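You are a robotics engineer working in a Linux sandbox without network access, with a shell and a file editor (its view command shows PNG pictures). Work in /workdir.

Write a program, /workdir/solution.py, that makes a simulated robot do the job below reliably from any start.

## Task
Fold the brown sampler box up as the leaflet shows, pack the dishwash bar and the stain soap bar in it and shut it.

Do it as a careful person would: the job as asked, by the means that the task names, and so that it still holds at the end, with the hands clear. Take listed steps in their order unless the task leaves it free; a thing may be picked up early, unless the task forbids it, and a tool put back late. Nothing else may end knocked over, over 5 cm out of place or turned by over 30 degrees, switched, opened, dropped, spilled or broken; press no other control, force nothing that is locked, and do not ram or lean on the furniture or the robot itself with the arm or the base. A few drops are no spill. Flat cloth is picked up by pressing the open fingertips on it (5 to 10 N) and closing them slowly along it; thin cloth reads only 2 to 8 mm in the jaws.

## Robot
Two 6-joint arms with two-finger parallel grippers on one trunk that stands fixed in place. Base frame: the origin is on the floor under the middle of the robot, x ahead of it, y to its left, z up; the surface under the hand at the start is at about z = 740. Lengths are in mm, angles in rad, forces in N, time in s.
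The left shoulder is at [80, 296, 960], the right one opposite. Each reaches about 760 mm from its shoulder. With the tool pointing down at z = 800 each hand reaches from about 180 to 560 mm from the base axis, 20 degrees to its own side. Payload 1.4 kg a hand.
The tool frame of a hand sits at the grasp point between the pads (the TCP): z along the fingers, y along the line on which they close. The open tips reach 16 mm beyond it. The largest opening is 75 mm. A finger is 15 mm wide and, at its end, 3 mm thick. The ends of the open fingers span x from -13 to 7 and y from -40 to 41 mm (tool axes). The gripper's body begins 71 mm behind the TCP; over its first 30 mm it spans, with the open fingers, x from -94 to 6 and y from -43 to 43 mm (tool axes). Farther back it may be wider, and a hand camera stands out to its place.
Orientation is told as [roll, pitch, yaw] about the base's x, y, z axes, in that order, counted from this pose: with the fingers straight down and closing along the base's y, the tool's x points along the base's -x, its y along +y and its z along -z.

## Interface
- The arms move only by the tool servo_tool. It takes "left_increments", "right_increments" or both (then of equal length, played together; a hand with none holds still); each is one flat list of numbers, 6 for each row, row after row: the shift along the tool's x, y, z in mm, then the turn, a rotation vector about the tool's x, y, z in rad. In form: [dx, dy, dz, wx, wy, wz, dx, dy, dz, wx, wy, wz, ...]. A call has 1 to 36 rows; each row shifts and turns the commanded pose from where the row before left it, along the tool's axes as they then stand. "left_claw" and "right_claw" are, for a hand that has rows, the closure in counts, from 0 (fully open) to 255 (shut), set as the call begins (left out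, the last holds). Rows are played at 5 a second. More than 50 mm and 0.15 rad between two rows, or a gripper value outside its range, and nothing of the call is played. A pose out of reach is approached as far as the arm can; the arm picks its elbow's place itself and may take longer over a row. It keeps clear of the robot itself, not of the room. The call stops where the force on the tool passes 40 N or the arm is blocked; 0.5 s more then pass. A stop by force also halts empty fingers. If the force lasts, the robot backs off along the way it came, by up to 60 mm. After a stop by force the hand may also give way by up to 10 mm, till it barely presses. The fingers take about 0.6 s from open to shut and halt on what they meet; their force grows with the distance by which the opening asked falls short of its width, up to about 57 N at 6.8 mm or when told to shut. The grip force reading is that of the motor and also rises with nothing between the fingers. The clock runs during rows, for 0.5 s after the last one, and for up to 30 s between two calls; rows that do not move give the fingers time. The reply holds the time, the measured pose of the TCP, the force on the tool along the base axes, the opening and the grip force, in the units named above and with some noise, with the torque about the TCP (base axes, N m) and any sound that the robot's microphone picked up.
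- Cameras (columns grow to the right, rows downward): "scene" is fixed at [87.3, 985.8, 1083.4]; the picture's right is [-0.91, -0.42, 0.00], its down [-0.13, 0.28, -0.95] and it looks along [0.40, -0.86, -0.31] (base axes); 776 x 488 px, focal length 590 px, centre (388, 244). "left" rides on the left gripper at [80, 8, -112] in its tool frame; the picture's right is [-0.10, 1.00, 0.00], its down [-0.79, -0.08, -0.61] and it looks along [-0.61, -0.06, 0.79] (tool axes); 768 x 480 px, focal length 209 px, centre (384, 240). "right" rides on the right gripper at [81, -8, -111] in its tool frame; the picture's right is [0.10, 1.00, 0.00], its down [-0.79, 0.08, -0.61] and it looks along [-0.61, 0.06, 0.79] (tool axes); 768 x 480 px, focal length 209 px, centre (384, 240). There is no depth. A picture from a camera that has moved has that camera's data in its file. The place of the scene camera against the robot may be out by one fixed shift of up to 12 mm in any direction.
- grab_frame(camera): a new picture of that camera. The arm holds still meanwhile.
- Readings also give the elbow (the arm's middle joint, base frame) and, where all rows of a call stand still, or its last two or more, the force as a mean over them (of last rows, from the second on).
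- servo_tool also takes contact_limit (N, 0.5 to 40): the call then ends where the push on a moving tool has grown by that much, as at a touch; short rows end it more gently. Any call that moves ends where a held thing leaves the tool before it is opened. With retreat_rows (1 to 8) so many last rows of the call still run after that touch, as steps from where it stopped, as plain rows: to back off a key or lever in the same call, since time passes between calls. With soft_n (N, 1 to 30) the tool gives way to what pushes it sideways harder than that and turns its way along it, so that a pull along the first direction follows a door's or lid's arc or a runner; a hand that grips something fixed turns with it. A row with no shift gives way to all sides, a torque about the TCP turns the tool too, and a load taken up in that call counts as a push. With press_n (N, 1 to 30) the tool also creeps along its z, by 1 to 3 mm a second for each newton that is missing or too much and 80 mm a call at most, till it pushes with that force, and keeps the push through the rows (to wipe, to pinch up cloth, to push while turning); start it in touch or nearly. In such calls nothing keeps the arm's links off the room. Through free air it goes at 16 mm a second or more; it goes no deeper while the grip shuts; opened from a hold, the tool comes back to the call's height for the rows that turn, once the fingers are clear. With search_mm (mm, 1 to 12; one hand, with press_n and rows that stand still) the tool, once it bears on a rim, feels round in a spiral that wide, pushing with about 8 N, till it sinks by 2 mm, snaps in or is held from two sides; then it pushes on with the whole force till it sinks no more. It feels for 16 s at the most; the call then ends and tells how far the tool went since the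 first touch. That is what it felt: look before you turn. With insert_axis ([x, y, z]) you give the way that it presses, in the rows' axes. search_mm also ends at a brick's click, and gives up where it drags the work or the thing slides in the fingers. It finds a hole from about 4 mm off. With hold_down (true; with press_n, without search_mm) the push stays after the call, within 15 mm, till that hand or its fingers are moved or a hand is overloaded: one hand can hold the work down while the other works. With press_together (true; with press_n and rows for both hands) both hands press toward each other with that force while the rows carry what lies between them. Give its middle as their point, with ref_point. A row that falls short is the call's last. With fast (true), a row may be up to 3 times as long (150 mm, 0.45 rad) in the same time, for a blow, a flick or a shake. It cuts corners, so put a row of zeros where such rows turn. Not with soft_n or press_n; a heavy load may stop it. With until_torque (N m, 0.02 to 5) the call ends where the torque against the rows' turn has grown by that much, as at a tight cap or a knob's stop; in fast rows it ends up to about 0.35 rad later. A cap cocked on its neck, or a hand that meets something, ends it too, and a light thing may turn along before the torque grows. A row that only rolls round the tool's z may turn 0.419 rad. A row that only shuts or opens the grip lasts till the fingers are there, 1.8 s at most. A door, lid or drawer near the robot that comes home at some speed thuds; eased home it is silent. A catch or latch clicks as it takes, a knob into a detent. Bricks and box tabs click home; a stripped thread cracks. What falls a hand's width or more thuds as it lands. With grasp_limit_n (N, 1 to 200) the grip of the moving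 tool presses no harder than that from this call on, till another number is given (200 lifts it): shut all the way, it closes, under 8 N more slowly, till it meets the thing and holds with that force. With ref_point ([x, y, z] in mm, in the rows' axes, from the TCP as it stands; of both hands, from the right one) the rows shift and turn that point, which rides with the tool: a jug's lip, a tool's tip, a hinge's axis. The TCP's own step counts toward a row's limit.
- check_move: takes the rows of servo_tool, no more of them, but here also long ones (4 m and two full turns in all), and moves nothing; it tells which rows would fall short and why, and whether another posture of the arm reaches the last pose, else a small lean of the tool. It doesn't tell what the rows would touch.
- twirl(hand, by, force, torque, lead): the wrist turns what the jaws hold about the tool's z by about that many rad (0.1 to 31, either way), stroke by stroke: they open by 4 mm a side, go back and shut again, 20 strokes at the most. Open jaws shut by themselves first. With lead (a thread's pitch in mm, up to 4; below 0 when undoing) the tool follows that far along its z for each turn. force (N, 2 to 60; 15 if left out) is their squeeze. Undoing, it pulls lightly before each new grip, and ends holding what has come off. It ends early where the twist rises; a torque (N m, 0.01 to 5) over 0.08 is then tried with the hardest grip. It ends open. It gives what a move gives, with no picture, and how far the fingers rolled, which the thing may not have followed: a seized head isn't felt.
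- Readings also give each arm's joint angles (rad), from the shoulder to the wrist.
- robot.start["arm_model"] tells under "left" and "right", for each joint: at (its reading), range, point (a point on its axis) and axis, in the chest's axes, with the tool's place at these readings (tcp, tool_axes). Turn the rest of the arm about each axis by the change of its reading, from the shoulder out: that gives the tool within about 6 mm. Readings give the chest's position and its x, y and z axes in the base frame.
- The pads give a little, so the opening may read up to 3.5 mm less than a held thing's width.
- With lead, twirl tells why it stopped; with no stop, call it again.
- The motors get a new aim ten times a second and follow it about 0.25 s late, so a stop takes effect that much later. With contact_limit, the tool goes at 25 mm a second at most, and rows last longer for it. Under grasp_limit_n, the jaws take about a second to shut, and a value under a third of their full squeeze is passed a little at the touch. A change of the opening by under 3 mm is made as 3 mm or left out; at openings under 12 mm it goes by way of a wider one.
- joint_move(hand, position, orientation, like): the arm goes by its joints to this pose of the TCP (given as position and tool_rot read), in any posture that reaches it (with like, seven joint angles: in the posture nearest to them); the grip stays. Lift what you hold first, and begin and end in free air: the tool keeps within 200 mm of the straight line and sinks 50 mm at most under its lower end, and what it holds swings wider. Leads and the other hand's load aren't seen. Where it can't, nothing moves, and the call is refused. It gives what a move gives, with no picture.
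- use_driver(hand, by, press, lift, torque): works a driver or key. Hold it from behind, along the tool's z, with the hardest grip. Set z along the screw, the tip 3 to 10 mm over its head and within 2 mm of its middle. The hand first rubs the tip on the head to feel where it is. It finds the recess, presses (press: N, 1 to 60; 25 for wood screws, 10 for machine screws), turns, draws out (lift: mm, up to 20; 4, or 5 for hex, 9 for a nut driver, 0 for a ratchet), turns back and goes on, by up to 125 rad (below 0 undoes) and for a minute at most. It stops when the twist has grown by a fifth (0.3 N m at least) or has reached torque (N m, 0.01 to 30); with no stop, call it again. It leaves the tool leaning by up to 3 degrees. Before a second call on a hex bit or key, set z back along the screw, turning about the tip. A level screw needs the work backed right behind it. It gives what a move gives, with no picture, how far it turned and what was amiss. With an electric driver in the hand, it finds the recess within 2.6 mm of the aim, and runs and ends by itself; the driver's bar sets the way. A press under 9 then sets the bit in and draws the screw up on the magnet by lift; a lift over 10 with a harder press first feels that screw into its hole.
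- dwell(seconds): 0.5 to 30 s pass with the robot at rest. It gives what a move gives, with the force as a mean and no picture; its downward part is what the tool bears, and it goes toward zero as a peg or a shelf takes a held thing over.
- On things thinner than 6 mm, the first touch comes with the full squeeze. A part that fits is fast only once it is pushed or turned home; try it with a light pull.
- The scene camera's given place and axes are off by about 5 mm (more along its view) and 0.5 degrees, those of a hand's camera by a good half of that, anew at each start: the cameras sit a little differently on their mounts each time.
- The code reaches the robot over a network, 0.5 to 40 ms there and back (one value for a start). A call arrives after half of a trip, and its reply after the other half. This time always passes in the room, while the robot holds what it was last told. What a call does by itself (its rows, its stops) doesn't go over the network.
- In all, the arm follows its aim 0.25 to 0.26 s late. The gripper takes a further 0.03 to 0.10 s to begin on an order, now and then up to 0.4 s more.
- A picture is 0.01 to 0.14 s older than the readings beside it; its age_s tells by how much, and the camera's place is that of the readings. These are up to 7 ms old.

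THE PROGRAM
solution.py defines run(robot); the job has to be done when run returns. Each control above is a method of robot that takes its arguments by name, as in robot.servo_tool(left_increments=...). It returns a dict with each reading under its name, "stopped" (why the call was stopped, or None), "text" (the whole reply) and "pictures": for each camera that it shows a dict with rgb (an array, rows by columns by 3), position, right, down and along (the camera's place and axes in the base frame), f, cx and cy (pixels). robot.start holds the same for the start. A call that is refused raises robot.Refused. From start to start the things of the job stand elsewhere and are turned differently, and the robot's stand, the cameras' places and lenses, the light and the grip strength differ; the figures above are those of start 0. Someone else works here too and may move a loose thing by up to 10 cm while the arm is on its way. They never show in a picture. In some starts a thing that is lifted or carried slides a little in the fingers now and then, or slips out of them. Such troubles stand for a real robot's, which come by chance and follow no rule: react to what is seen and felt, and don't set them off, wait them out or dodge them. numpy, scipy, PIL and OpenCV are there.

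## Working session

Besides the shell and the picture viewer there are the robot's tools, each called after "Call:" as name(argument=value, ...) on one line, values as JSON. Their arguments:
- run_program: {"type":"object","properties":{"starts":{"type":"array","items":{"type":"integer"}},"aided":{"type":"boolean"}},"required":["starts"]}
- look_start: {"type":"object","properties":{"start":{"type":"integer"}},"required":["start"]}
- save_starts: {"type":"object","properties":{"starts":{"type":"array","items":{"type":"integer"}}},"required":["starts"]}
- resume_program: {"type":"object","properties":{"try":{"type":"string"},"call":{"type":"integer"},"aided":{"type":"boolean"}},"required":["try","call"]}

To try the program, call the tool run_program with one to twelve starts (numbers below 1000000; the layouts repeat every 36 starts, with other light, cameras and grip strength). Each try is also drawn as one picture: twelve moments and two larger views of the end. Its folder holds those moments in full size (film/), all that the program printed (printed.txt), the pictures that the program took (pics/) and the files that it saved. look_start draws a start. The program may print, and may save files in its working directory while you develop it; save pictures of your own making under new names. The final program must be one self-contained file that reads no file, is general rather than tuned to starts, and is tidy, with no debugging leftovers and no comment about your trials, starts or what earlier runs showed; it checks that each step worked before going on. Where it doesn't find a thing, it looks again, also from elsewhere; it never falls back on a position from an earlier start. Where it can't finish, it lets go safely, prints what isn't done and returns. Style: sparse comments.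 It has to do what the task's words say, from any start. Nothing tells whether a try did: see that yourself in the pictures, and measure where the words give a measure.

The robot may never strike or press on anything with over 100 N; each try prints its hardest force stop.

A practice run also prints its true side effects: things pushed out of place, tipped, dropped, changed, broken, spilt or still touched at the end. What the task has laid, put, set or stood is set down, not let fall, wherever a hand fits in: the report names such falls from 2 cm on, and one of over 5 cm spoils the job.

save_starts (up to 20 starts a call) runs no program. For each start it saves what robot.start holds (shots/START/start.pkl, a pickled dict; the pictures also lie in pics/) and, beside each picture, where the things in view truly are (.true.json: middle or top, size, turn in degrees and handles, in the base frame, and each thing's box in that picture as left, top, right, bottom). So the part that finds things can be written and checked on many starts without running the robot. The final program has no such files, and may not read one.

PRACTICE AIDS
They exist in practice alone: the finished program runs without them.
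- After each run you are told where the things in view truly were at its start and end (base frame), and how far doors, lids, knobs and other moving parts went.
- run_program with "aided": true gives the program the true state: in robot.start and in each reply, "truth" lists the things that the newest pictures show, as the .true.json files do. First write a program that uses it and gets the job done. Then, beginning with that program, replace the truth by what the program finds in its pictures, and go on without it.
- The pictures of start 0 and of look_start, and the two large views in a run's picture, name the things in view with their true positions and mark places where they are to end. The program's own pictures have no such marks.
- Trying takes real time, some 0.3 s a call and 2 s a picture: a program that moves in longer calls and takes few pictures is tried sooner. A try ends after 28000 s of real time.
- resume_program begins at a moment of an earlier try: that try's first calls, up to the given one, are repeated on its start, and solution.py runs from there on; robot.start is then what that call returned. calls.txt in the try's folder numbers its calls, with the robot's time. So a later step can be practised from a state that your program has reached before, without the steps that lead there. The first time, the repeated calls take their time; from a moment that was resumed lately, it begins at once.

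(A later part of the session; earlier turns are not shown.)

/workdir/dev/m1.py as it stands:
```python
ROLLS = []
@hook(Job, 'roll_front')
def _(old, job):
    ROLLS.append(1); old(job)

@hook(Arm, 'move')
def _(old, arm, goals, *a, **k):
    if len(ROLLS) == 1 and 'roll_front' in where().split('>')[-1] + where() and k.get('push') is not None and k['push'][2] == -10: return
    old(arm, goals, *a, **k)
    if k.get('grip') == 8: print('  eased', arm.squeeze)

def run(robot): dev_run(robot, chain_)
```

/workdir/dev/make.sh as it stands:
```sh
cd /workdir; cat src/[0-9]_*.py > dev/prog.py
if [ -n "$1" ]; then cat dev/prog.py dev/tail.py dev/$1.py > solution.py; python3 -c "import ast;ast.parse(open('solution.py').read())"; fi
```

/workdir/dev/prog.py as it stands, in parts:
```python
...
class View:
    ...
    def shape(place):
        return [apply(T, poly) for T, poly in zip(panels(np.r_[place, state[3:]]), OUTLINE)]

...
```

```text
truly, at the start (base frame, mm): brown sampler box middle [410.0, 338.0, 741.0], turned -168.0 degrees; dishwash bar middle [290.0, -160.0, 749.0], turned 107.0 degrees; brown sampler box inside top [410.0, 337.0, 743.0], turned -168.0 degrees; stain soap bar middle [415.0, -163.0, 749.0], turned -130.0 degrees; brown sampler box right side middle [297.0, 314.0, 741.0], turned to -0.0 degrees (shut 90.0, open 0.0); brown sampler box right back ear middle [319.0, 209.0, 741.0], turned to 0.0 degrees (shut 90.0, open 0.0); brown sampler box back wall middle [433.0, 230.0, 741.0], turned to -0.0 degrees (shut 90.0, open 0.0); brown sampler box right lid wing middle [353.0, 102.0, 741.0], turned to 0.0 degrees (shut 90.0, open 0.0); brown sampler box right front ear middle [274.0, 419.0, 741.0], turned to -0.0 degrees (shut 90.0, open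 0.0); brown sampler box lid flap middle [476.0, 28.0, 741.0], turned to 0.0 degrees (shut 90.0, open 0.0); brown sampler box front wall middle [387.0, 447.0, 741.0], turned to -0.0 degrees (shut 90.0, open 0.0); brown sampler box lid middle [455.0, 127.0, 741.0], turned to 0.0 degrees (shut 90.0, open 0.0); brown sampler box wall top middle [380.0, 478.0, 741.0], turned to -0.0 degrees (shut 90.0, open 0.0); brown sampler box left side middle [523.0, 362.0, 741.0], turned to -0.0 degrees (shut 90.0, open 0.0); brown sampler box left back ear middle [545.0, 257.0, 741.0], turned to 0.0 degrees (shut 90.0, open 0.0); brown sampler box inner wall middle [373.0, 509.0, 741.0], turned to 0.0 degrees (shut 90.0, open 0.0)
truly, at the end (base frame, mm): brown sampler box middle [358.0, 38.0, 741.0], turned 0.0 degrees; dishwash bar middle [389.0, 37.0, 752.0], turned -90.0 degrees; brown sampler box inside top [358.0, 40.0, 743.0], turned 0.0 degrees; stain soap bar middle [322.0, 37.0, 752.0], turned -91.0 degrees; brown sampler box wall top middle [358.0, -40.0, 800.0], turned to 87.3 degrees (shut 90.0, open 0.0); brown sampler box front wall middle [358.0, -44.0, 771.0], turned to 89.5 degrees (shut 90.0, open 0.0); brown sampler box inner wall middle [358.0, -36.0, 771.0], turned to 92.0 degrees (shut 90.0, open 0.0); brown sampler box lid flap middle [358.0, -32.0, 774.0], turned to 87.3 degrees (shut 90.0, open 0.0); brown sampler box left back ear middle [300.0, 116.0, 771.0], turned to 89.9 degrees (shut 90.0, open 0.0); brown sampler box back wall middle [358.0, 121.0, 771.0], turned to 87.9 degrees (shut 90.0, open 0.0); brown sampler box right back ear middle [415.0, 117.0, 771.0], turned to 89.5 degrees (shut 90.0, open 0.0); brown sampler box left side middle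 [271.0, 38.0, 771.0], turned to 89.5 degrees (shut 90.0, open 0.0); brown sampler box left lid wing middle [277.0, 42.0, 776.0], turned to 91.7 degrees (shut 90.0, open 0.0); brown sampler box lid middle [358.0, 45.0, 799.0], turned to 92.6 degrees (shut 90.0, open 0.0); brown sampler box right lid wing middle [437.0, 42.0, 777.0], turned to 96.9 degrees (shut 90.0, open 0.0); brown sampler box right side middle [445.0, 39.0, 771.0], turned to 89.5 degrees (shut 90.0, open 0.0)
truly, parts that move: brown sampler box right side turns from 90 (shut) to 0 (open) degrees: -0 at the start, -0 to 146.5 on the way, 89.5 at the end; brown sampler box right back ear turns from 90 (shut) to 0 (open) degrees: 0 at the start, -24.1 to 172.1 on the way, 89.5 at the end; brown sampler box back wall turns from 90 (shut) to 0 (open) degrees: -0 at the start, -2.2 to 90.4 on the way, 87.9 at the end; brown sampler box right lid wing turns from 90 (shut) to 0 (open) degrees: 0 at the start, 0 to 165.1 on the way, 96.9 at the end; brown sampler box right front ear turns from 90 (shut) to 0 (open) degrees: -0 at the start, -23.8 to 172.1 on the way, 89.6 at the end; brown sampler box lid flap turns from 90 (shut) to 0 (open) degrees: 0 at the start, 0 to 136.1 on the way, 87.3 at the end; brown sampler box front wall turns from 90 (shut) to 0 (open) degrees: -0 at the start, -0.4 to 90.5 on the way, 89.5 at the end; brown sampler box lid turns from 90 (shut) to 0 (open) degrees: 0 at the start, -2.5 to 92.8 on the way, 92.6 at the end
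The box is folded, packed and shut.

start 278: the program ran to its end; ended at 1090 s after 733 calls; force stops 0; side effects: none; picture: runs/087_start278/film.png
truly, at the start (base frame, mm): brown sampler box middle [472.0, 278.0, 741.0], turned -28.0 degrees; dishwash bar middle [397.0, -185.0, 749.0], turned -65.0 degrees; brown sampler box inside top [472.0, 279.0, 743.0], turned -28.0 degrees; stain soap bar middle [546.0, -237.0, 749.0], turned 43.0 degrees; brown sampler box left back ear middle [419.0, 427.0, 741.0], turned to 0.0 degrees (shut 90.0, open 0.0); brown sampler box left side middle [369.0, 331.0, 741.0], turned to -0.0 degrees (shut 90.0, open 0.0); brown sampler box left lid wing middle [481.0, 521.0, 741.0], turned to 0.0 degrees (shut 90.0, open 0.0); brown sampler box left front ear middle [319.0, 236.0, 741.0], turned to -0.0 degrees (shut 90.0, open 0.0); brown sampler box back wall middle [523.0, 376.0, 741.0], turned to -0.0 degrees (shut 90.0, open 0.0); brown sampler box lid middle [572.0, 469.0, 741.0], turned to 0.0 degrees (shut 90.0, open 0.0); brown sampler box front wall middle [420.0, 180.0, 741.0], turned to -0.0 degrees (shut 90.0, open 0.0); trial disinfectant bottle middle [560.0, -755.0, 806.0], turned 40.0 degrees; brown sampler box wall top middle [405.0, 151.0, 741.0], turned to -0.0 degrees (shut 90.0, open 0.0)
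truly, at the end (base frame, mm): brown sampler box middle [362.0, 34.0, 741.0], turned -1.0 degrees; dishwash bar middle [395.0, 30.0, 752.0], turned 89.0 degrees; brown sampler box inside top [362.0, 36.0, 743.0], turned -1.0 degrees; stain soap bar middle [327.0, 32.0, 752.0], turned 88.0 degrees; brown sampler box wall top middle [361.0, -44.0, 800.0], turned to 88.8 degrees (shut 90.0, open 0.0); brown sampler box front wall middle [361.0, -47.0, 771.0], turned to 89.5 degrees (shut 90.0, open 0.0); brown sampler box inner wall middle [361.0, -40.0, 771.0], turned to 90.5 degrees (shut 90.0, open 0.0); brown sampler box lid flap middle [361.0, -36.0, 775.0], turned to 87.8 degrees (shut 90.0, open 0.0); brown sampler box left back ear middle [305.0, 114.0, 771.0], turned to 89.5 degrees (shut 90.0, open 0.0); brown sampler box back wall middle [363.0, 117.0, 771.0], turned to 87.8 degrees (shut 90.0, open 0.0); brown sampler box right back ear middle [420.0, 112.0, 771.0], turned to 89.5 degrees (shut 90.0, open 0.0); brown sampler box left side middle [275.0, 36.0, 771.0], turned to 89.3 degrees (shut 90.0, open 0.0); brown sampler box left lid wing middle [282.0, 39.0, 777.0], turned to 95.2 degrees (shut 90.0, open 0.0); brown sampler box lid middle [362.0, 42.0, 800.0], turned to 92.0 degrees (shut 90.0, open 0.0); brown sampler box right lid wing middle [441.0, 37.0, 777.0], turned to 96.5 degrees (shut 90.0, open 0.0); brown sampler box right side middle [448.0, 33.0, 771.0], turned to 89.3 degrees (shut 90.0, open 0.0)
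truly, parts that move: brown sampler box left back ear turns from 90 (shut) to 0 (open) degrees: 0 at the start, -24.6 to 172.1 on the way, 89.5 at the end; brown sampler box left side turns from 90 (shut) to 0 (open) degrees: -0 at the start, -0 to 146.7 on the way, 89.3 at the end; brown sampler box left lid wing turns from 90 (shut) to 0 (open) degrees: 0 at the start, 0 to 162 on the way, 95.2 at the end; brown sampler box left front ear turns from 90 (shut) to 0 (open) degrees: -0 at the start, -24.3 to 172.1 on the way, 89.6 at the end; brown sampler box back wall turns from 90 (shut) to 0 (open) degrees: -0 at the start, -2.3 to 90.5 on the way, 87.8 at the end; brown sampler box lid turns from 90 (shut) to 0 (open) degrees: 0 at the start, -2.5 to 92 on the way, 92 at the end; brown sampler box front wall turns from 90 (shut) to 0 (open) degrees: -0 at the start, -0.7 to 90.5 on the way, 89.5 at the end; brown sampler box wall top turns from 90 (shut) to 0 (open) degrees: -0 at the start, -1.5 to 90.5 on the way, 88.8 at the end
The box is folded, packed and shut.

start 279: the program ran to its end; ended at 1089 s after 750 calls; force stops 0; side effects: none; picture: runs/087_start279/film.png
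truly, at the start (base frame, mm): brown sampler box middle [398.0, 155.0, 741.0], turned -14.0 degrees; dishwash bar middle [328.0, -309.0, 749.0], turned -22.0 degrees; brown sampler box inside top [399.0, 156.0, 743.0], turned -14.0 degrees; stain soap bar middle [515.0, -315.0, 749.0], turned 112.0 degrees; brown sampler box left lid wing middle [351.0, 393.0, 741.0], turned to 0.0 degrees (shut 90.0, open 0.0); brown sampler box lid flap middle [477.0, 462.0, 741.0], turned to 0.0 degrees (shut 90.0, open 0.0); brown sampler box lid middle [452.0, 364.0, 741.0], turned to 0.0 degrees (shut 90.0, open 0.0); brown sampler box left back ear middle [313.0, 288.0, 741.0], turned to 0.0 degrees (shut 90.0, open 0.0); brown sampler box back wall middle [426.0, 262.0, 741.0], turned to -0.0 degrees (shut 90.0, open 0.0); brown sampler box right lid wing middle [554.0, 342.0, 741.0], turned to 0.0 degrees (shut 90.0, open 0.0); brown sampler box inner wall middle [355.0, -15.0, 741.0], turned to 0.0 degrees (shut 90.0, open 0.0); brown sampler box right back ear middle [537.0, 231.0, 741.0], turned to 0.0 degrees (shut 90.0, open 0.0); brown sampler box left side middle [286.0, 183.0, 741.0], turned to -0.0 degrees (shut 90.0, open 0.0); brown sampler box wall top middle [363.0, 16.0, 741.0], turned to -0.0 degrees (shut 90.0, open 0.0); brown sampler box front wall middle [371.0, 47.0, 741.0], turned to -0.0 degrees (shut 90.0, open 0.0); brown sampler box right front ear middle [484.0, 22.0, 741.0], turned to -0.0 degrees (shut 90.0, open 0.0)
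truly, at the end (base frame, mm): brown sampler box middle [366.0, 29.0, 741.0], turned -1.0 degrees; dishwash bar middle [396.0, 23.0, 752.0], turned 89.0 degrees; brown sampler box inside top [366.0, 31.0, 743.0], turned -1.0 degrees; stain soap bar middle [329.0, 29.0, 752.0], turned -91.0 degrees; brown sampler box wall top middle [365.0, -50.0, 800.0], turned to 88.7 degrees (shut 90.0, open 0.0); brown sampler box left front ear middle [307.0, -49.0, 771.0], turned to 89.6 degrees (shut 90.0, open 0.0); brown sampler box front wall middle [364.0, -53.0, 771.0], turned to 89.5 degrees (shut 90.0, open 0.0); brown sampler box inner wall middle [365.0, -46.0, 771.0], turned to 90.6 degrees (shut 90.0, open 0.0); brown sampler box lid flap middle [365.0, -41.0, 772.0], turned to 86.7 degrees (shut 90.0, open 0.0); brown sampler box left back ear middle [310.0, 108.0, 771.0], turned to 89.9 degrees (shut 90.0, open 0.0); brown sampler box back wall middle [367.0, 112.0, 771.0], turned to 87.9 degrees (shut 90.0, open 0.0); brown sampler box right back ear middle [424.0, 106.0, 771.0], turned to 89.8 degrees (shut 90.0, open 0.0); brown sampler box left side middle [279.0, 30.0, 771.0], turned to 89.7 degrees (shut 90.0, open 0.0); brown sampler box left lid wing middle [284.0, 34.0, 775.0], turned to 91.7 degrees (shut 90.0, open 0.0); brown sampler box lid middle [366.0, 36.0, 798.0], turned to 93.2 degrees (shut 90.0, open 0.0); brown sampler box right lid wing middle [447.0, 32.0, 776.0], turned to 92.8 degrees (shut 90.0, open 0.0)
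truly, parts that move: brown sampler box left lid wing turns from 90 (shut) to 0 (open) degrees: 0 at the start, 0 to 156.3 on the way, 91.7 at the end; brown sampler box lid flap turns from 90 (shut) to 0 (open) degrees: 0 at the start, 0 to 136.7 on the way, 86.7 at the end; brown sampler box lid turns from 90 (shut) to 0 (open) degrees: 0 at the start, -2.5 to 93.9 on the way, 93.2 at the end; brown sampler box left back ear turns from 90 (shut) to 0 (open) degrees: 0 at the start, -24.4 to 172.1 on the way, 89.9 at the end; brown sampler box back wall turns from 90 (shut) to 0 (open) degrees: -0 at the start, -2.3 to 90.4 on the way, 87.9 at the end; brown sampler box right lid wing turns from 90 (shut) to 0 (open) degrees: 0 at the start, 0 to 158.5 on the way, 92.8 at the end; brown sampler box inner wall turns from 90 (shut) to 0 (open) degrees: 0 at the start, 0 to 128.3 on the way, 90.6 at the end; brown sampler box right back ear turns from 90 (shut) to 0 (open) degrees: 0 at the start, -25.3 to 172.1 on the way, 89.8 at the end
The box is folded, packed and shut.

start 280: the program ran to its end; ended at 1007 s after 687 calls; force stops 0; side effects: none; picture: runs/087_start280/film.png
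truly, at the start (base frame, mm): brown sampler box middle [392.0, 160.0, 741.0], turned -26.0 degrees; dishwash bar middle [308.0, -327.0, 749.0], turned -80.0 degrees; brown sampler box inside top [392.0, 162.0, 743.0], turned -26.0 degrees; stain soap bar middle [451.0, -291.0, 749.0], turned 14.0 degrees; brown sampler box left front ear middle [241.0, 113.0, 741.0], turned to -0.0 degrees (shut 90.0, open 0.0); brown sampler box front wall middle [344.0, 60.0, 741.0], turned to -0.0 degrees (shut 90.0, open 0.0); brown sampler box left side middle [287.0, 210.0, 741.0], turned to -0.0 degrees (shut 90.0, open 0.0); brown sampler box wall top middle [330.0, 31.0, 741.0], turned to -0.0 degrees (shut 90.0, open 0.0); brown sampler box inner wall middle [316.0, 2.0, 741.0], turned to 0.0 degrees (shut 90.0, open 0.0); brown sampler box right front ear middle [449.0, 13.0, 741.0], turned to -0.0 degrees (shut 90.0, open 0.0); brown sampler box left back ear middle [334.0, 307.0, 741.0], turned to 0.0 degrees (shut 90.0, open 0.0); brown sampler box back wall middle [440.0, 260.0, 741.0], turned to -0.0 degrees (shut 90.0, open 0.0); brown sampler box right side middle [496.0, 110.0, 741.0], turned to -0.0 degrees (shut 90.0, open 0.0); brown sampler box right back ear middle [542.0, 207.0, 741.0], turned to 0.0 degrees (shut 90.0, open 0.0); brown sampler box lid middle [485.0, 355.0, 741.0], turned to 0.0 degrees (shut 90.0, open 0.0); brown sampler box left lid wing middle [392.0, 403.0, 741.0], turned to 0.0 degrees (shut 90.0, open 0.0)
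truly, at the end (base frame, mm): brown sampler box middle [357.0, 33.0, 741.0], turned -1.0 degrees; dishwash bar middle [388.0, 33.0, 752.0], turned 89.0 degrees; brown sampler box inside top [357.0, 35.0, 743.0], turned -1.0 degrees; stain soap bar middle [322.0, 25.0, 752.0], turned 90.0 degrees; brown sampler box wall top middle [356.0, -45.0, 800.0], turned to 87.3 degrees (shut 90.0, open 0.0); brown sampler box left front ear middle [299.0, -44.0, 771.0], turned to 89.6 degrees (shut 90.0, open 0.0); brown sampler box front wall middle [356.0, -48.0, 771.0], turned to 89.5 degrees (shut 90.0, open 0.0); brown sampler box inner wall middle [356.0, -41.0, 771.0], turned to 92.0 degrees (shut 90.0, open 0.0); brown sampler box lid flap middle [356.0, -37.0, 774.0], turned to 87.2 degrees (shut 90.0, open 0.0); brown sampler box left back ear middle [300.0, 112.0, 771.0], turned to 89.6 degrees (shut 90.0, open 0.0); brown sampler box back wall middle [357.0, 116.0, 771.0], turned to 87.9 degrees (shut 90.0, open 0.0); brown sampler box right back ear middle [415.0, 111.0, 771.0], turned to 89.5 degrees (shut 90.0, open 0.0); brown sampler box left side middle [270.0, 34.0, 771.0], turned to 89.4 degrees (shut 90.0, open 0.0); brown sampler box left lid wing middle [276.0, 38.0, 776.0], turned to 92.4 degrees (shut 90.0, open 0.0); brown sampler box lid middle [357.0, 41.0, 799.0], turned to 92.6 degrees (shut 90.0, open 0.0); brown sampler box right lid wing middle [436.0, 37.0, 777.0], turned to 96.4 degrees (shut 90.0, open 0.0)
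truly, parts that move: brown sampler box left front ear turns from 90 (shut) to 0 (open) degrees: -0 at the start, -23.8 to 172.1 on the way, 89.6 at the end; brown sampler box front wall turns from 90 (shut) to 0 (open) degrees: -0 at the start, -0.2 to 90.5 on the way, 89.5 at the end; brown sampler box left side turns from 90 (shut) to 0 (open) degrees: -0 at the start, -0 to 146.5 on the way, 89.4 at the end; brown sampler box wall top turns from 90 (shut) to 0 (open) degrees: -0 at the start, -0.9 to 90.5 on the way, 87.3 at the end; brown sampler box inner wall turns from 90 (shut) to 0 (open) degrees: 0 at the start, 0 to 128.3 on the way, 92 at the end; brown sampler box right front ear turns from 90 (shut) to 0 (open) degrees: -0 at the start, -24.5 to 172.1 on the way, 89.6 at the end; brown sampler box left back ear turns from 90 (shut) to 0 (open) degrees: 0 at the start, -24 to 172.1 on the way, 89.6 at the end; brown sampler box back wall turns from 90 (shut) to 0 (open) degrees: -0 at the start, -2.2 to 90.5 on the way, 87.9 at the end
The box is folded, packed and shut.
```

View /workdir/runs/087_start273/film.png

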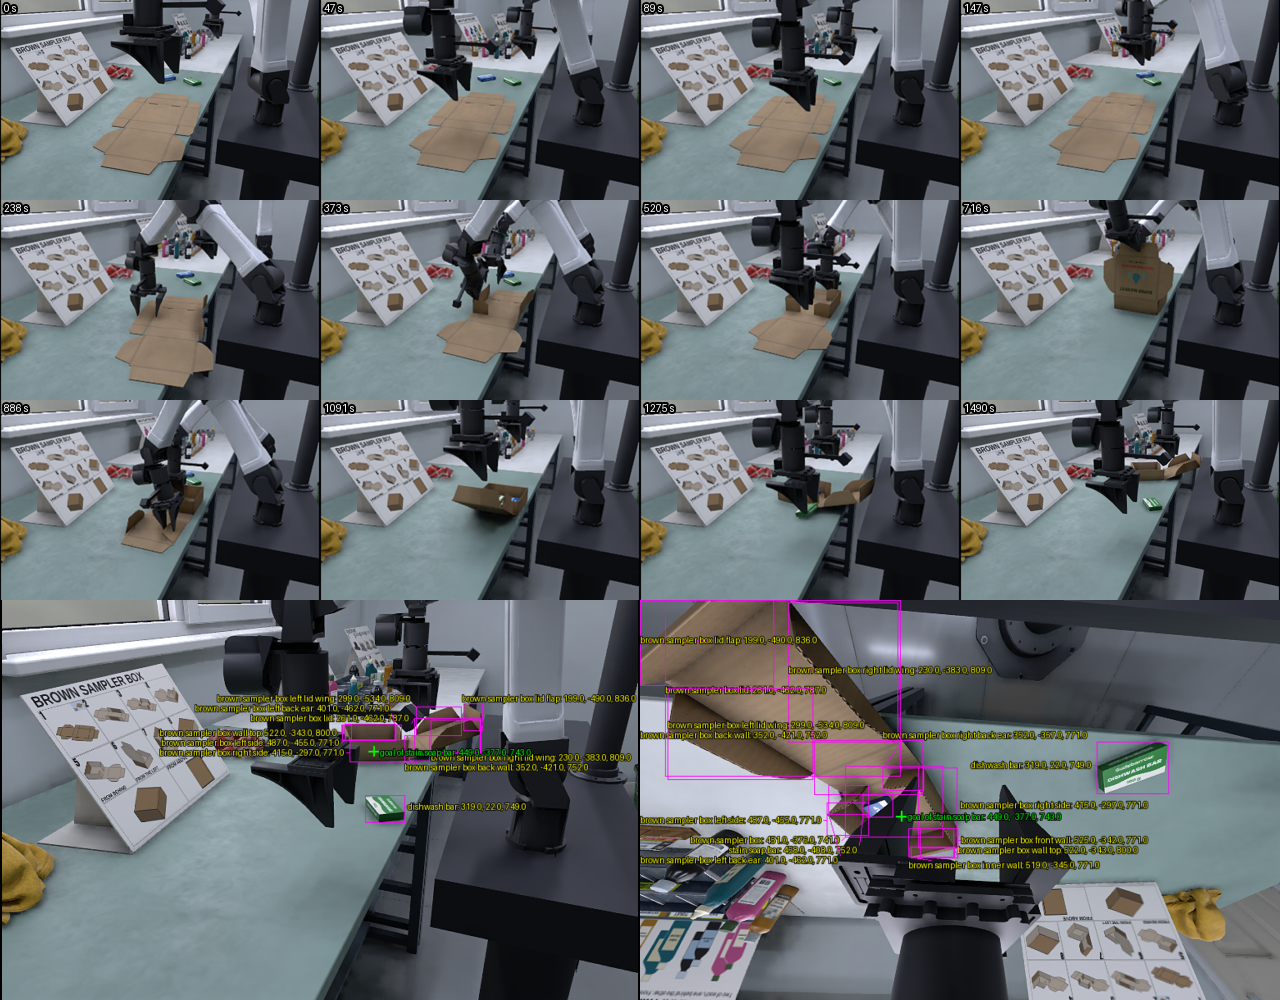

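```bash
cd /workdir && cat dev/pic.py; grep grab runs/087_start273/calls.txt | awk '$1>690' | tr '\n' ';' | sed 's/ s grab_frame//g'; echo; ls runs/087_start273/pics | tail -3
```

```text
import glob,json,cv2,numpy as np,sys
def files(run):
    d=glob.glob(f'/workdir/runs/{run}*')[0] if '_start' not in run else f'/workdir/runs/{run}'
    calls=[int(l.split()[0]) for l in open(d+'/calls.txt') if 'grab_frame' in l]
    fs=sorted((f for f in glob.glob(d+'/pics/*.png') if '/000_' not in f),key=lambda f:int(f.split('/')[-1].split('_')[0]))
    return dict(zip(calls[-len(fs):],fs))
def load(f):
    j=json.load(open(f[:-4]+'.json')); j['rgb']=cv2.imread(f)[...,::-1]; return j
if __name__=='__main__':
    ims=[]
    for a in sys.argv[2:]:
        run,cs=a.split(':'); F=files(run)
        for c in cs.split(','):
            k=max(k for k in F if k<=int(c)); im=cv2.imread(F[k]); cv2.putText(im,f'{run} c{k}',(5,20),0,.7,(0,255,255),2); ims.append(im)
    c=int(sys.argv[1]); w=min(768,1400//c); ims=[cv2.resize(i,(w,w*5//8),interpolation=cv2.INTER_AREA) for i in ims]; ims+=[ims[0]*0]*(-len(ims)%c)
    cv2.imwrite('/workdir/dev/v.png',np.vstack([np.hstack(ims[i:i+c]) for i in range(0,len(ims),c)]))
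694 998.9;696 1000.5;707 1015.7;709 1017.6;711 1021.6;713 1024.2;715 1026.4;717 1029.0;730 1051.1;732 1053.0;734 1057.0;736 1059.6;749 1081.1;751 1083.0;753 1087.4;755 1088.8;757 1090.7;759 1092.1;774 1116.5;776 1118.4;778 1122.6;780 1124.2;782 1126.4;784 1127.9;786 1132.0;788 1134.2;790 1136.6;792 1138.8;801 1155.0;803 1156.8;805 1158.8;807 1160.6;816 1172.1;818 1173.9;820 1175.9;822 1177.7;831 1187.0;833 1188.8;835 1190.9;837 1192.7;846 1201.8;848 1203.6;850 1205.6;852 1207.4;861 1216.9;863 1218.7;865 1220.7;867 1222.5;893 1265.6;895 1267.2;897 1271.4;899 1273.3;901 1275.3;903 1276.8;905 1280.6;907 1282.8;909 1285.3;911 1287.5;920 1305.9;922 1307.5;924 1309.3;926 1311.4;935 1321.8;937 1323.4;939 1325.2;941 1327.2;954 1348.4;956 1350.2;958 1355.4;960 1357.0;962 1358.7;964 1360.4;973 1375.8;975 1377.7;977 1384.4;979 1385.9;981 1388.7;983 1390.4;992 1406.0;994 1407.8;996 1414.5;998 1415.9;1000 1418.7;1002 1420.4;1011 1436.1;1013 1438.0;1015 1444.6;1017 1446.0;1019 1448.8;1021 1450.4;1030 1466.0;1032 1467.9;1034 1474.5;1036 1476.0;1038 1478.6;1040 1480.5;
996_right.png
998_right.json
998_right.png
```

```bash
cd /workdir && sed -n 732,760p runs/087_start273/calls.txt | tr '\n' ';' | sed 's/ s servo_tool//g'; python3 dev/pic.py 3 087_start273:730,732,736,749,751,755 && python3 -c "
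import cv2, numpy as np
a=cv2.imread('dev/v.png'); b=cv2.imread('runs/087_start273/film/09_1091s.png'); b=cv2.resize(b[0:400,250:776],(1052,800))[:700]
b=np.pad(b,((0,0),(0,a.shape[1]-b.shape[1]),(0,0)))
cv2.imwrite('dev/v.png',np.vstack([a,b]))"
```

```text
732 1053.0 s grab_frame;733 1057.0;734 1057.0 s grab_frame;735 1059.6;736 1059.6 s grab_frame;737 1064.0;738 1064.7;739 1065.5;740 1068.0;741 1068.7;742 1071.9;743 1074.4;744 1075.2;745 1076.2;746 1077.5;747 1078.9;748 1081.1;749 1081.1 s grab_frame;750 1083.0;751 1083.0 s grab_frame;752 1087.4;753 1087.4 s grab_frame;754 1088.8;755 1088.8 s grab_frame;756 1090.6;757 1090.7 s grab_frame;758 1092.1;759 1092.1 s grab_frame;760 1098.9;
```

View /workdir/dev/v.png

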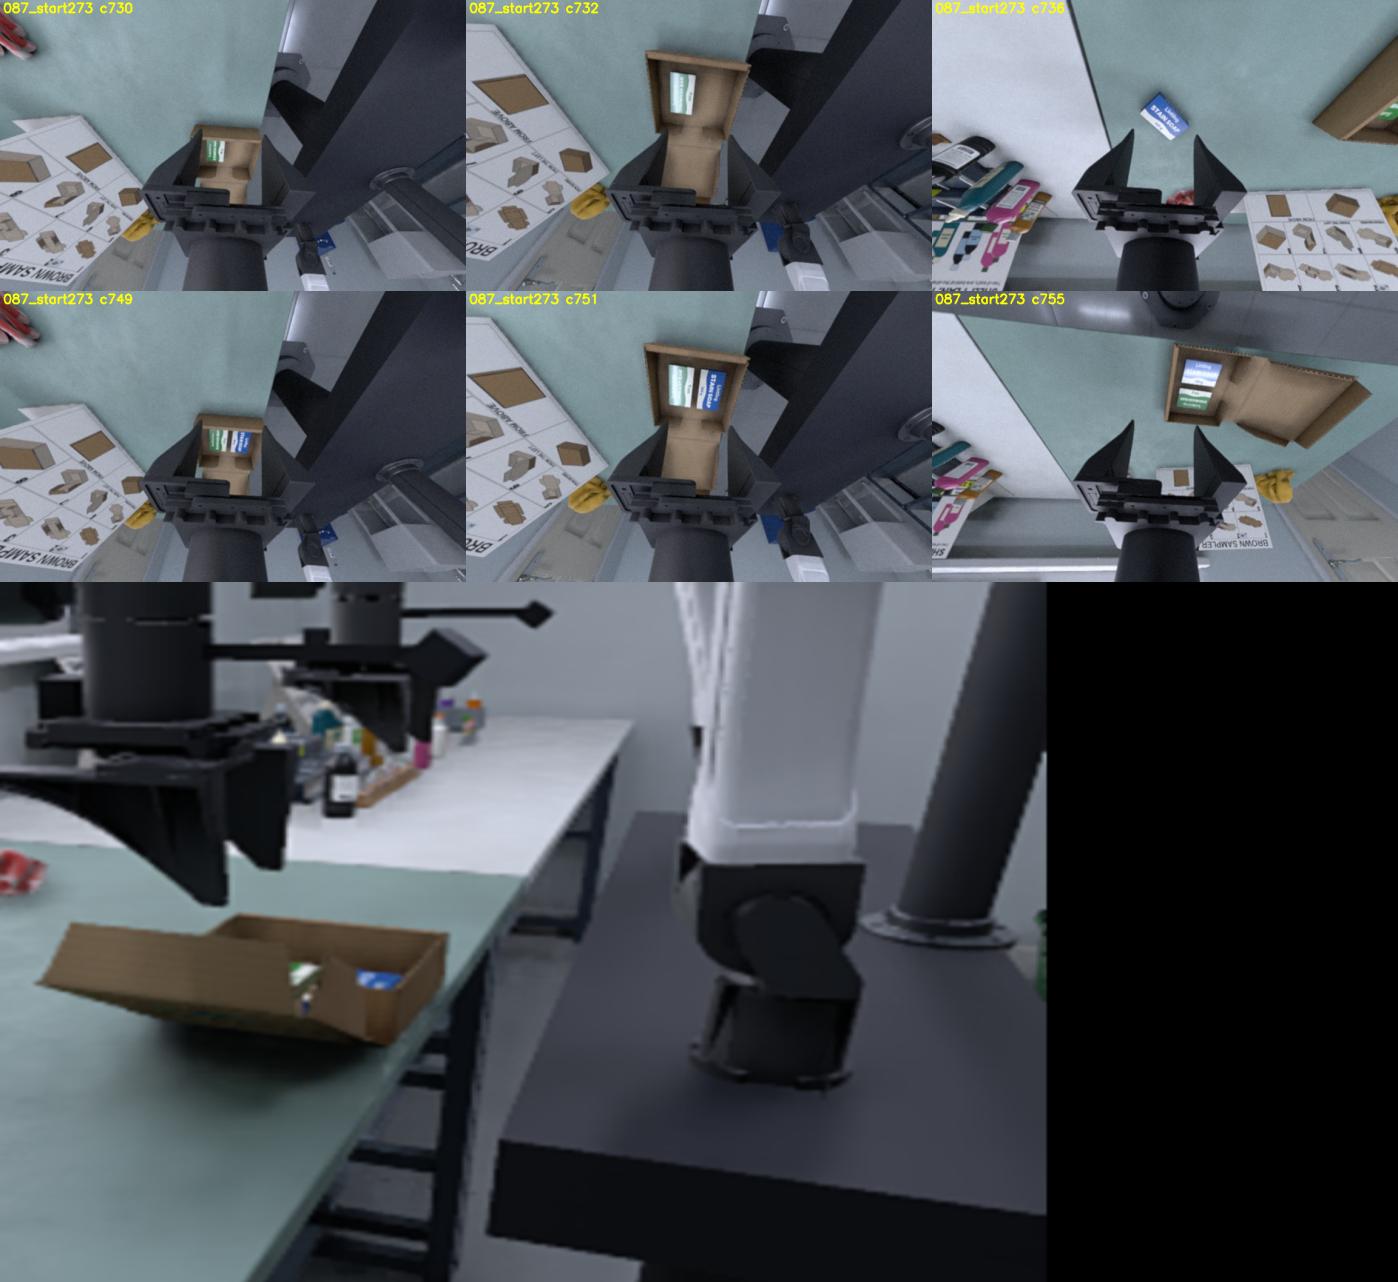

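```bash
cd /workdir && cat src/3_vision.py; echo 'def run(robot): dev_run(robot, chain_)' > dev/m1.py; sh dev/make.sh m1
```

```text
# ---------------------------------------------------------------- seeing

CELL = 4.0
GRID = np.stack(np.meshgrid(np.arange(0, 900, CELL), np.arange(-600, 860, CELL), [TABLE],
                            indexing='ij'), -1)[:, :, 0]
CAMERA_SPREAD = np.repeat([1.0, .004], 3)
TABLE_TINT = -.04, .01


def sample(image, xy):
    xy = xy.astype('f4')
    return cv2.remap(image, xy[..., 0], xy[..., 1], cv2.INTER_LINEAR)


def ramp(x, zero, one):
    return np.clip((x - zero) / (one - zero), 0, 1).astype('f4')


class View:
    """A hand camera's picture, sorted by colour into card, table and the rest."""

    def __init__(self, arm, picture):
        self.arm, self.q = arm, arm.q
        self.f, self.centre = picture['f'], np.array([picture['cx'], picture['cy']]) - .5
        axes = np.array([picture[k] for k in ('right', 'down', 'along')]).T
        self.mount = inv(arm.chain(self.q)[0]) @ pose(picture['position'], spin(rotvec(axes)))
        self.camera = self.expected()
        raw = picture['rgb'].astype('f4')
        rgb = cv2.GaussianBlur(raw, (0, 0), 1)
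        self.light = rgb.sum(2) + 40
        self.redness = cv2.GaussianBlur(raw[..., 0] - raw[..., 1], (0, 0), .6)
        chroma = -np.diff(rgb, axis=2) / self.light[..., None]
        near = GRID[80:140, 50:310]
        tints, lights = self.lookup(chroma, near), self.lookup(self.light, near)
        bright = lights > .6 * np.percentile(lights, 80)
        tints, self.table_light = tints[bright], np.median(lights[bright])
        tints = np.vstack([tints[tints[:, 0] < 0], [TABLE_TINT] * 20])
        tint = np.median(tints[tints[:, 0] <= np.percentile(tints[:, 0], 70)], 0)
        self.chroma = chroma - tint.astype('f4')
        red, yellow, light = *self.chroma.transpose(2, 0, 1), self.light / self.table_light
        self.card = ramp(red, .05, .068) * ramp(abs(yellow - .065), .08, .06) * (light > .25)
        self.table = ramp(abs(red), .032, .018) * ramp(abs(yellow), .04, .025) * (light > .45)
        other = (1 - self.card - self.table) * (light > .6)
        self.vote = self.card - self.table - .3 * other
        grey = raw.sum(2) + 40
        closed = cv2.morphologyEx(grey, cv2.MORPH_CLOSE, np.ones((5, 5)))
        dark = (1 - grey / closed) * cv2.dilate(self.card, np.ones((5, 5)))
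        self.cuts = cv2.GaussianBlur(dark, (0, 0), .9)

    def expected(self):
        return self.arm.camera(self.q, self.mount)

    def pixels(self, points):
        P = apply(inv(self.camera), points)
        xy = P[..., :2] / np.maximum(P[..., 2:], 1e-3) * self.f + self.centre
        return np.clip(xy, -9999, 9999)

    def lookup(self, image, points):
        return sample(image, self.pixels(points))

    def cover(self, polygons):
        """Mask of the pixels that the convex polygons cover."""
        mask, to_camera = np.zeros(self.vote.shape, 'u1'), inv(self.camera)
        for poly in polygons:
            P = apply(to_camera, poly)
            if P[:, 2].min() < 20:
                kept = []
                for a, b in zip(P, np.roll(P, -1, 0)):
                    kept += [a] * int(a[2] >= 20)
                    if (a[2] < 20) != (b[2] < 20):
                        kept.append(a + (b - a) * (20 - a[2]) / (b[2] - a[2]))
                P = np.array(kept)
            if len(P):
                xy = P[:, :2] / P[:, 2:] * self.f + self.centre
                cv2.fillConvexPoly(mask, np.round(xy * 8).astype('i4'), 1, shift=3)
        return mask

    def silhouette(self, F):
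        return self.cover([apply(T, poly) for T, poly in zip(F, OUTLINE)])

    def edges(self, F):
        """The edge points in sight: index, place, direction, and how squarely the cut is seen."""
        R, eye = F[EDGE_PANEL, :3, :3], self.camera[:3, 3]
        P = (R @ EDGE_POINT[..., None])[..., 0] + F[EDGE_PANEL, :3, 3]
        normal = (R @ EDGE_NORMAL[..., None])[..., 0]
        xy, reach = self.pixels(P), np.linalg.norm(P - eye, axis=1)
        k = np.flatnonzero((abs(xy - self.centre) < self.centre - 3).all(1))
        k = k[first_hit(F, eye, P[k]) > 1 - 3 / reach[k]]
        along = np.cross(R[k, :, 2], normal[k])
        across = unit(np.cross(along, P[k] - eye))
        facing = abs((across * R[k, :, 2]).sum(1)) * (((eye - P[k]) * normal[k]).sum(1) > 0)
        return k, P[k], along, across, facing * EDGE_CUT[k]

    def score(self, F):
        _, P, along, _, facing = self.edges(F)
        total = cv2.sumElems(self.vote * self.silhouette(F))[0]
        P, along = P[facing > .35], along[facing > .35]
        if len(P):
            xy = self.pixels(P[:, None] + along[:, None] * np.linspace(-3, 3, 5)[:, None])
            length = np.linalg.norm(xy[:, -1] - xy[:, 0], axis=1)
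            total += 40 * length @ (np.minimum(sample(self.cuts, xy).mean(1), .2) - .04)
        return total

    def match(self, F, radius):
        """Pair outline and cut edges with the picture: index, place, pixel normal, miss, weight."""
        k, P, along, across, facing = self.edges(F)
        eye = self.camera[:3, 3]
        free = [np.isinf(first_hit(F, eye, P + across * d)) for d in (3.5, -3.5)]
        is_cut, is_rim = facing > .5, free[0] != free[1]
        across = across * np.where(free[1], -1, 1)[:, None]
        normal = F[EDGE_PANEL[k], :3, 2]
        P = P + normal * (HALF * np.sign((normal * across).sum(1)) * ~is_cut)[:, None]
        keep = is_cut | is_rim
        k, P, along, across, is_cut = k[keep], P[keep], along[keep], across[keep], is_cut[keep]
        if not len(k):
            return k, P, np.zeros((0, 2)), np.zeros(0), np.zeros(0)
        xy = self.pixels(P)
        t = self.pixels(P + along) - xy
        n = unit(t[:, ::-1] * [1, -1])
        n *= np.sign(((self.pixels(P + across) - xy) * n).sum(1))[:, None]
        steps = np.arange(-radius - 3, radius + 3.1, .5)
        line = xy[:, None] + steps[:, None] * n[:, None]

        def profile(image):
            return sum(sample(image, line + d * t[:, None]) for d in (-3, -1.5, 0, 1.5, 3)) / 5

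        red, cuts = profile(self.redness), profile(self.cuts)[:, 6:-6]
        both = profile(self.card)[:, :-12] * profile(self.table)[:, 12:]
        rim = (red[:, 4:-8] - red[:, 8:-4]) / (.09 * self.table_light) * (both > .3)
        strength, steps = np.where(is_cut[:, None], cuts * 4, rim), steps[6:-6]
        best = np.argmax(strength * np.exp(-.5 * (steps / radius) ** 2), 1).clip(1, len(steps) - 2)
        a, b, c = (strength[np.arange(len(k)), best + d] for d in (-1, 0, 1))
        miss = steps[best] + .25 * np.clip((a - c) / np.minimum(a - 2 * b + c, -1e-6), -2, 2)
        return k, P, n, miss, (b > .22) * np.minimum(1, np.linalg.norm(t, axis=1) * 2)

    def slopes(self, P, n):
        """Change of the pixel along n for each mm that the point moves."""
        Q = apply(inv(self.camera), P)
        g = np.c_[n, -(n * Q[:, :2]).sum(1) / Q[:, 2]] * self.f / Q[:, 2:]
        return g @ self.camera[:3, :3].T


def refine(views, state, prior, spread, radii, slack=CAMERA_SPREAD):
    """Fit the state and the cameras to the edges. Gives the state and the fit's information."""
    m = len(state)
    weights = np.r_[spread, np.tile(slack, len(views))] ** -2.0
    for radius in radii:
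        F, rows, misses, trust = panels(state), [], [], []
        axes = (F[:, :3, :3] @ AXIS[..., None])[..., 0]
        pivots = (F[:, :3, :3] @ PIVOT[..., None])[..., 0] + F[:, :3, 3]
        axes[0] = Z
        for i, view in enumerate(views):
            k, P, n, miss, weight = view.match(F, radius)
            g, J = view.slopes(P, n), np.zeros((len(k), len(weights)))
            turning = np.cross(P, g) @ axes.T + g @ np.cross(pivots, axes).T
            J[:, :m] = np.c_[g[:, :2], np.radians(turning * CARRIES[EDGE_PANEL[k]])]
            J[:, m + 6 * i:m + 6 * i + 6] = -np.c_[g, np.cross(P - view.camera[:3, 3], g)]
            rows.append(J)
            misses.append(miss)
            trust.append(weight)
            view.inliers = weight @ (abs(miss) < 1)
        J, miss, trust = np.vstack(rows), np.concatenate(misses), np.concatenate(trust)
        drift = np.concatenate([state - prior] + [gap(v.camera, v.expected()) for v in views])
        step, scale = np.zeros(len(weights)), radius / 3
        for _ in range(4):
            w = trust / (1 + ((miss - J @ step) / scale) ** 2) / scale ** 2
            information = J.T @ (J * w[:, None]) + np.diag(weights)
            step = np.linalg.solve(information, J.T @ (w * miss) - weights * drift)
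        state = state + step[:m]
        for view, twist in zip(views, step[m:].reshape(-1, 6)):
            view.camera = nudge(view.camera, twist)
    return state, information


def slide(views, maps, shape, centre, yaws, reach):
    """Slide and turn a shape over the table till it covers the most of what the maps show."""
    half, best = 105, (-np.inf, None)
    far = np.linalg.norm(GRID[..., :2] - centre, axis=2) > reach
    for yaw in yaws:
        polygons, total = shape(np.r_[centre, yaw]), 0
        for view, seen in zip(views, maps):
            eye, stamp = view.camera[:3, 3], np.zeros((2 * half + 1,) * 2, 'u1')
            for P in polygons:
                P = eye + (P - eye) * (TABLE - eye[2]) / np.minimum(P[:, 2:] - eye[2], -10)
                cells = np.round(((P[:, 1::-1] - centre[::-1]) / CELL + half) * 8).astype('i4')
                cv2.fillConvexPoly(stamp, cv2.convexHull(cells), 1, shift=3)
            total += cv2.filter2D(seen, -1, stamp.astype('f4'), borderType=cv2.BORDER_CONSTANT)
        total[far] = -np.inf
        cell = np.unravel_index(np.argmax(total), total.shape)
        if total[cell] > best[0]:
            best = total[cell], np.r_[GRID[cell][:2], wrap(yaw)]
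    return best[1]


def locate(views, state, turns, reach):
    def shape(place):
        return [apply(T, poly) for T, poly in zip(panels(np.r_[place, state[3:]]), OUTLINE)]

    maps = [view.lookup(view.vote, GRID) for view in views]
    return np.r_[slide(views, maps, shape, state[:2], state[2] + turns, reach), state[3:]]


def scan(views, state, prior, spread):
    """Try each doubtful hinge through its range."""
    state = state.copy()
    for k in 3 + np.flatnonzero(spread[3:] > 4):
        angles = np.arange(max(-25, prior[k] - 2.5 * spread[k]), min(150, prior[k] + 2.5 * spread[k]), 3)
        scores = []
        for state[k] in angles:
            F = panels(state)
            scores.append(sum(view.score(F) for view in views))
        state[k] = angles[np.argmax(scores - 30 * ((angles - prior[k]) / spread[k]) ** 2)]
    return state


def agreement(view, state):
    """Overlap between the card that is seen near the box and the card that should be seen."""
    mask = view.silhouette(panels(state))
    around = cv2.dilate(mask, np.ones((31, 31)))
    hit = (view.card * mask).sum()
    return hit / ((view.card * around).sum() + (view.table * mask).sum() + 500)


def calibrate(arms, sightings, places):
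    """Fit the arms' errors to where their cameras were found to be against the flat blank.
    Gives the worst misfit that is left."""
    weights = np.r_[ERROR_SPREAD, ERROR_SPREAD, np.tile([99, 99, 99], len(places))] ** -2.0
    for _ in range(6):
        H, misfits = np.diag(weights), []
        b = -weights * np.concatenate([arm.errors for arm in arms] + [np.zeros(3)] * len(places))
        for arm, q, mount, epoch, local, information in sightings:
            C = arm.camera(q, mount)
            T, joints = arm.chain(q + arm.errors[:6])
            joints[:3] += np.cross(joints[3:].T, (inv(arm.shoulder()) @ C - T)[:3, 3]).T
            shoulder = np.eye(6)
            shoulder[:3, 3:] = np.cross(np.eye(3), C[:3, 3] - arm.points[0]).T
            J, i, j = np.zeros((6, len(weights))), 18 * arms.index(arm), 36 + 3 * epoch
            J[:, i:i + 18] = np.c_[joints, np.kron(np.eye(2), C[:3, :3]), shoulder]
            B = frame(*places[epoch])
            J[:2, j:j + 2] = -np.eye(2)
            J[:, j + 2] = -np.radians(np.r_[np.cross(Z, (C - B)[:3, 3]), Z])
            miss = gap(B @ local, C)
            misfits.append(miss @ information @ miss)
            W = information / np.sqrt(1 + misfits[-1] / 12)
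            H += J.T @ W @ J
            b += J.T @ W @ miss
        step = np.linalg.solve(H, b)
        for i, arm in enumerate(arms):
            arm.errors = arm.errors + step[18 * i:18 * i + 18]
        places += step[36:].reshape(-1, 3)
    for arm in arms:
        arm.here()
    return max(misfits)


def sight_flat(view, state):
    """Where the camera stands against the flat blank, and how well that is known."""
    fixed, loose = np.full(len(state), 1e-3), np.repeat([25, .1], 3)
    _, information = refine([view], state, state, fixed, (20, 14, 10, 7, 5, 3, 2.5, 2.5), loose)
    doubt = np.linalg.inv(information[-6:, -6:]) + np.diag(np.repeat([.6, .003], 3) ** 2)
    return inv(frame(*state[:3])) @ view.camera, np.linalg.inv(doubt)


BAR = np.array([(x, y, z) for x in (-44, 44) for y in (-26, 26) for z in (0, 18)], float)
BAR_HUES = {'dishwash bar': 127, 'stain soap bar': -100}
BARS = list(BAR_HUES)


def find_bar(views, name, allowed):
    """Place (x, y, yaw) of the green or the blue bar within the allowed cells, or None."""
    colour, maps = 0, []
    for view in views:
        red, yellow = view.chroma.transpose(2, 0, 1)
        hue, strength = np.degrees(np.arctan2(yellow, red)), np.hypot(red, yellow)
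        mask = (abs(wrap(hue - BAR_HUES[name])) < 28) & (strength > .05)
        mask = (mask & (view.light > .25 * view.table_light)).astype('f4')
        colour += view.lookup(mask, GRID + 12 * Z) * allowed
        odd = (1 - view.card) * ramp(np.linalg.norm(view.chroma, axis=2), .02, .04)
        light = view.lookup(view.light, GRID)
        usual = cv2.medianBlur(np.clip(light / 4, 0, 255).astype('u1'), 41) * 4.0
        odd = view.lookup(np.maximum(mask, odd * (view.light > .45 * view.table_light)), GRID)
        odd = np.maximum(odd, ramp(light - usual * 1.15, 0, 40))
        maps.append((2 * odd - 1 + 3 * view.lookup(mask, GRID)) * (light > 0))
    amount = cv2.boxFilter(colour / len(views), -1, (21, 21), normalize=False)
    if amount.max() < 20:
        return None
    centre = GRID[amount > .9 * amount.max()].mean(0)[:2]
    for yaws, reach in ((np.arange(0, 180, 10), 45), (np.arange(-8, 9, 2), 9)):
        place = slide(views, maps, lambda p: [apply(frame(*p), BAR)], centre[:2],
                      yaws + centre[2:].sum(), reach)
        centre = place
    return place
```

Call:
run_program(starts=[273], aided=true)

```text
start 273: the program ran to its end; ended at 1525 s after 1051 calls; force stops 2, the hardest at 52 N; side effects: none; picture: runs/088_start273/film.png
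truly, at the start (base frame, mm): brown sampler box middle [416.0, 132.0, 741.0], turned 6.0 degrees; dishwash bar middle [389.0, -262.0, 749.0], turned 141.0 degrees; brown sampler box inside top [416.0, 134.0, 743.0], turned 6.0 degrees; stain soap bar middle [535.0, -272.0, 749.0], turned 47.0 degrees; brown sampler box lid flap middle [382.0, 447.0, 741.0], turned to 0.0 degrees (shut 90.0, open 0.0); brown sampler box left lid wing middle [289.0, 339.0, 741.0], turned to 0.0 degrees (shut 90.0, open 0.0); brown sampler box lid middle [393.0, 347.0, 741.0], turned to 0.0 degrees (shut 90.0, open 0.0); brown sampler box left back ear middle [290.0, 226.0, 741.0], turned to 0.0 degrees (shut 90.0, open 0.0); brown sampler box right lid wing middle [496.0, 362.0, 741.0], turned to 0.0 degrees (shut 90.0, open 0.0); brown sampler box back wall middle [404.0, 242.0, 741.0], turned to -0.0 degrees (shut 90.0, open 0.0); trial disinfectant bottle middle [560.0, -805.0, 806.0], turned 40.0 degrees; brown sampler box right back ear middle [520.0, 251.0, 741.0], turned to 0.0 degrees (shut 90.0, open 0.0); brown sampler box left side middle [301.0, 119.0, 741.0], turned to 0.0 degrees (shut 90.0, open 0.0); trial toilet cleaner bottle middle [645.0, -794.0, 815.0], turned -70.0 degrees
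truly, at the end (base frame, mm): brown sampler box middle [499.0, -363.0, 741.0], turned 17.0 degrees; dishwash bar middle [405.0, -29.0, 749.0], turned -59.0 degrees; brown sampler box inside top [498.0, -361.0, 743.0], turned 17.0 degrees; stain soap bar middle [523.0, -325.0, 752.0], turned 107.0 degrees; brown sampler box lid flap middle [412.0, -79.0, 766.0], turned to 80.5 degrees (shut 90.0, open 0.0); brown sampler box left lid wing middle [355.0, -177.0, 765.0], turned to 87.9 degrees (shut 90.0, open 0.0); brown sampler box lid middle [435.0, -156.0, 743.0], turned to -1.6 degrees (shut 90.0, open 0.0); brown sampler box right lid wing middle [518.0, -127.0, 764.0], turned to 76.5 degrees (shut 90.0, open 0.0); brown sampler box left back ear middle [420.0, -302.0, 771.0], turned to 83.0 degrees (shut 90.0, open 0.0); brown sampler box back wall middle [466.0, -257.0, 742.0], turned to 1.3 degrees (shut 90.0, open 0.0); brown sampler box right back ear middle [530.0, -267.0, 771.0], turned to 82.8 degrees (shut 90.0, open 0.0); brown sampler box left side middle [416.0, -388.0, 771.0], turned to 89.0 degrees (shut 90.0, open 0.0); brown sampler box right side middle [582.0, -337.0, 771.0], turned to 89.0 degrees (shut 90.0, open 0.0); brown sampler box wall top middle [522.0, -438.0, 800.0], turned to 86.5 degrees (shut 90.0, open 0.0); brown sampler box inner wall middle [521.0, -434.0, 771.0], turned to 92.8 degrees (shut 90.0, open 0.0); brown sampler box left front ear middle [467.0, -455.0, 771.0], turned to 89.6 degrees (shut 90.0, open 0.0)
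truly, parts that move: brown sampler box lid flap turns from 90 (shut) to 0 (open) degrees: 0 at the start, 0 to 136.2 on the way, 80.5 at the end; brown sampler box left lid wing turns from 90 (shut) to 0 (open) degrees: 0 at the start, 0 to 150.2 on the way, 87.9 at the end; brown sampler box lid turns from 90 (shut) to 0 (open) degrees: 0 at the start, -1.6 to 11.6 on the way, -1.6 at the end; brown sampler box left back ear turns from 90 (shut) to 0 (open) degrees: 0 at the start, -24.7 to 172.1 on the way, 83 at the end; brown sampler box right lid wing turns from 90 (shut) to 0 (open) degrees: 0 at the start, 0 to 161.2 on the way, 76.5 at the end; brown sampler box back wall turns from 90 (shut) to 0 (open) degrees: -0 at the start, -2.2 to 89.4 on the way, 1.3 at the end; brown sampler box right back ear turns from 90 (shut) to 0 (open) degrees: 0 at the start, -25.6 to 172.1 on the way, 82.8 at the end; brown sampler box left side turns from 90 (shut) to 0 (open) degrees: 0 at the start, 0 to 146.7 on the way, 89 at the end
```

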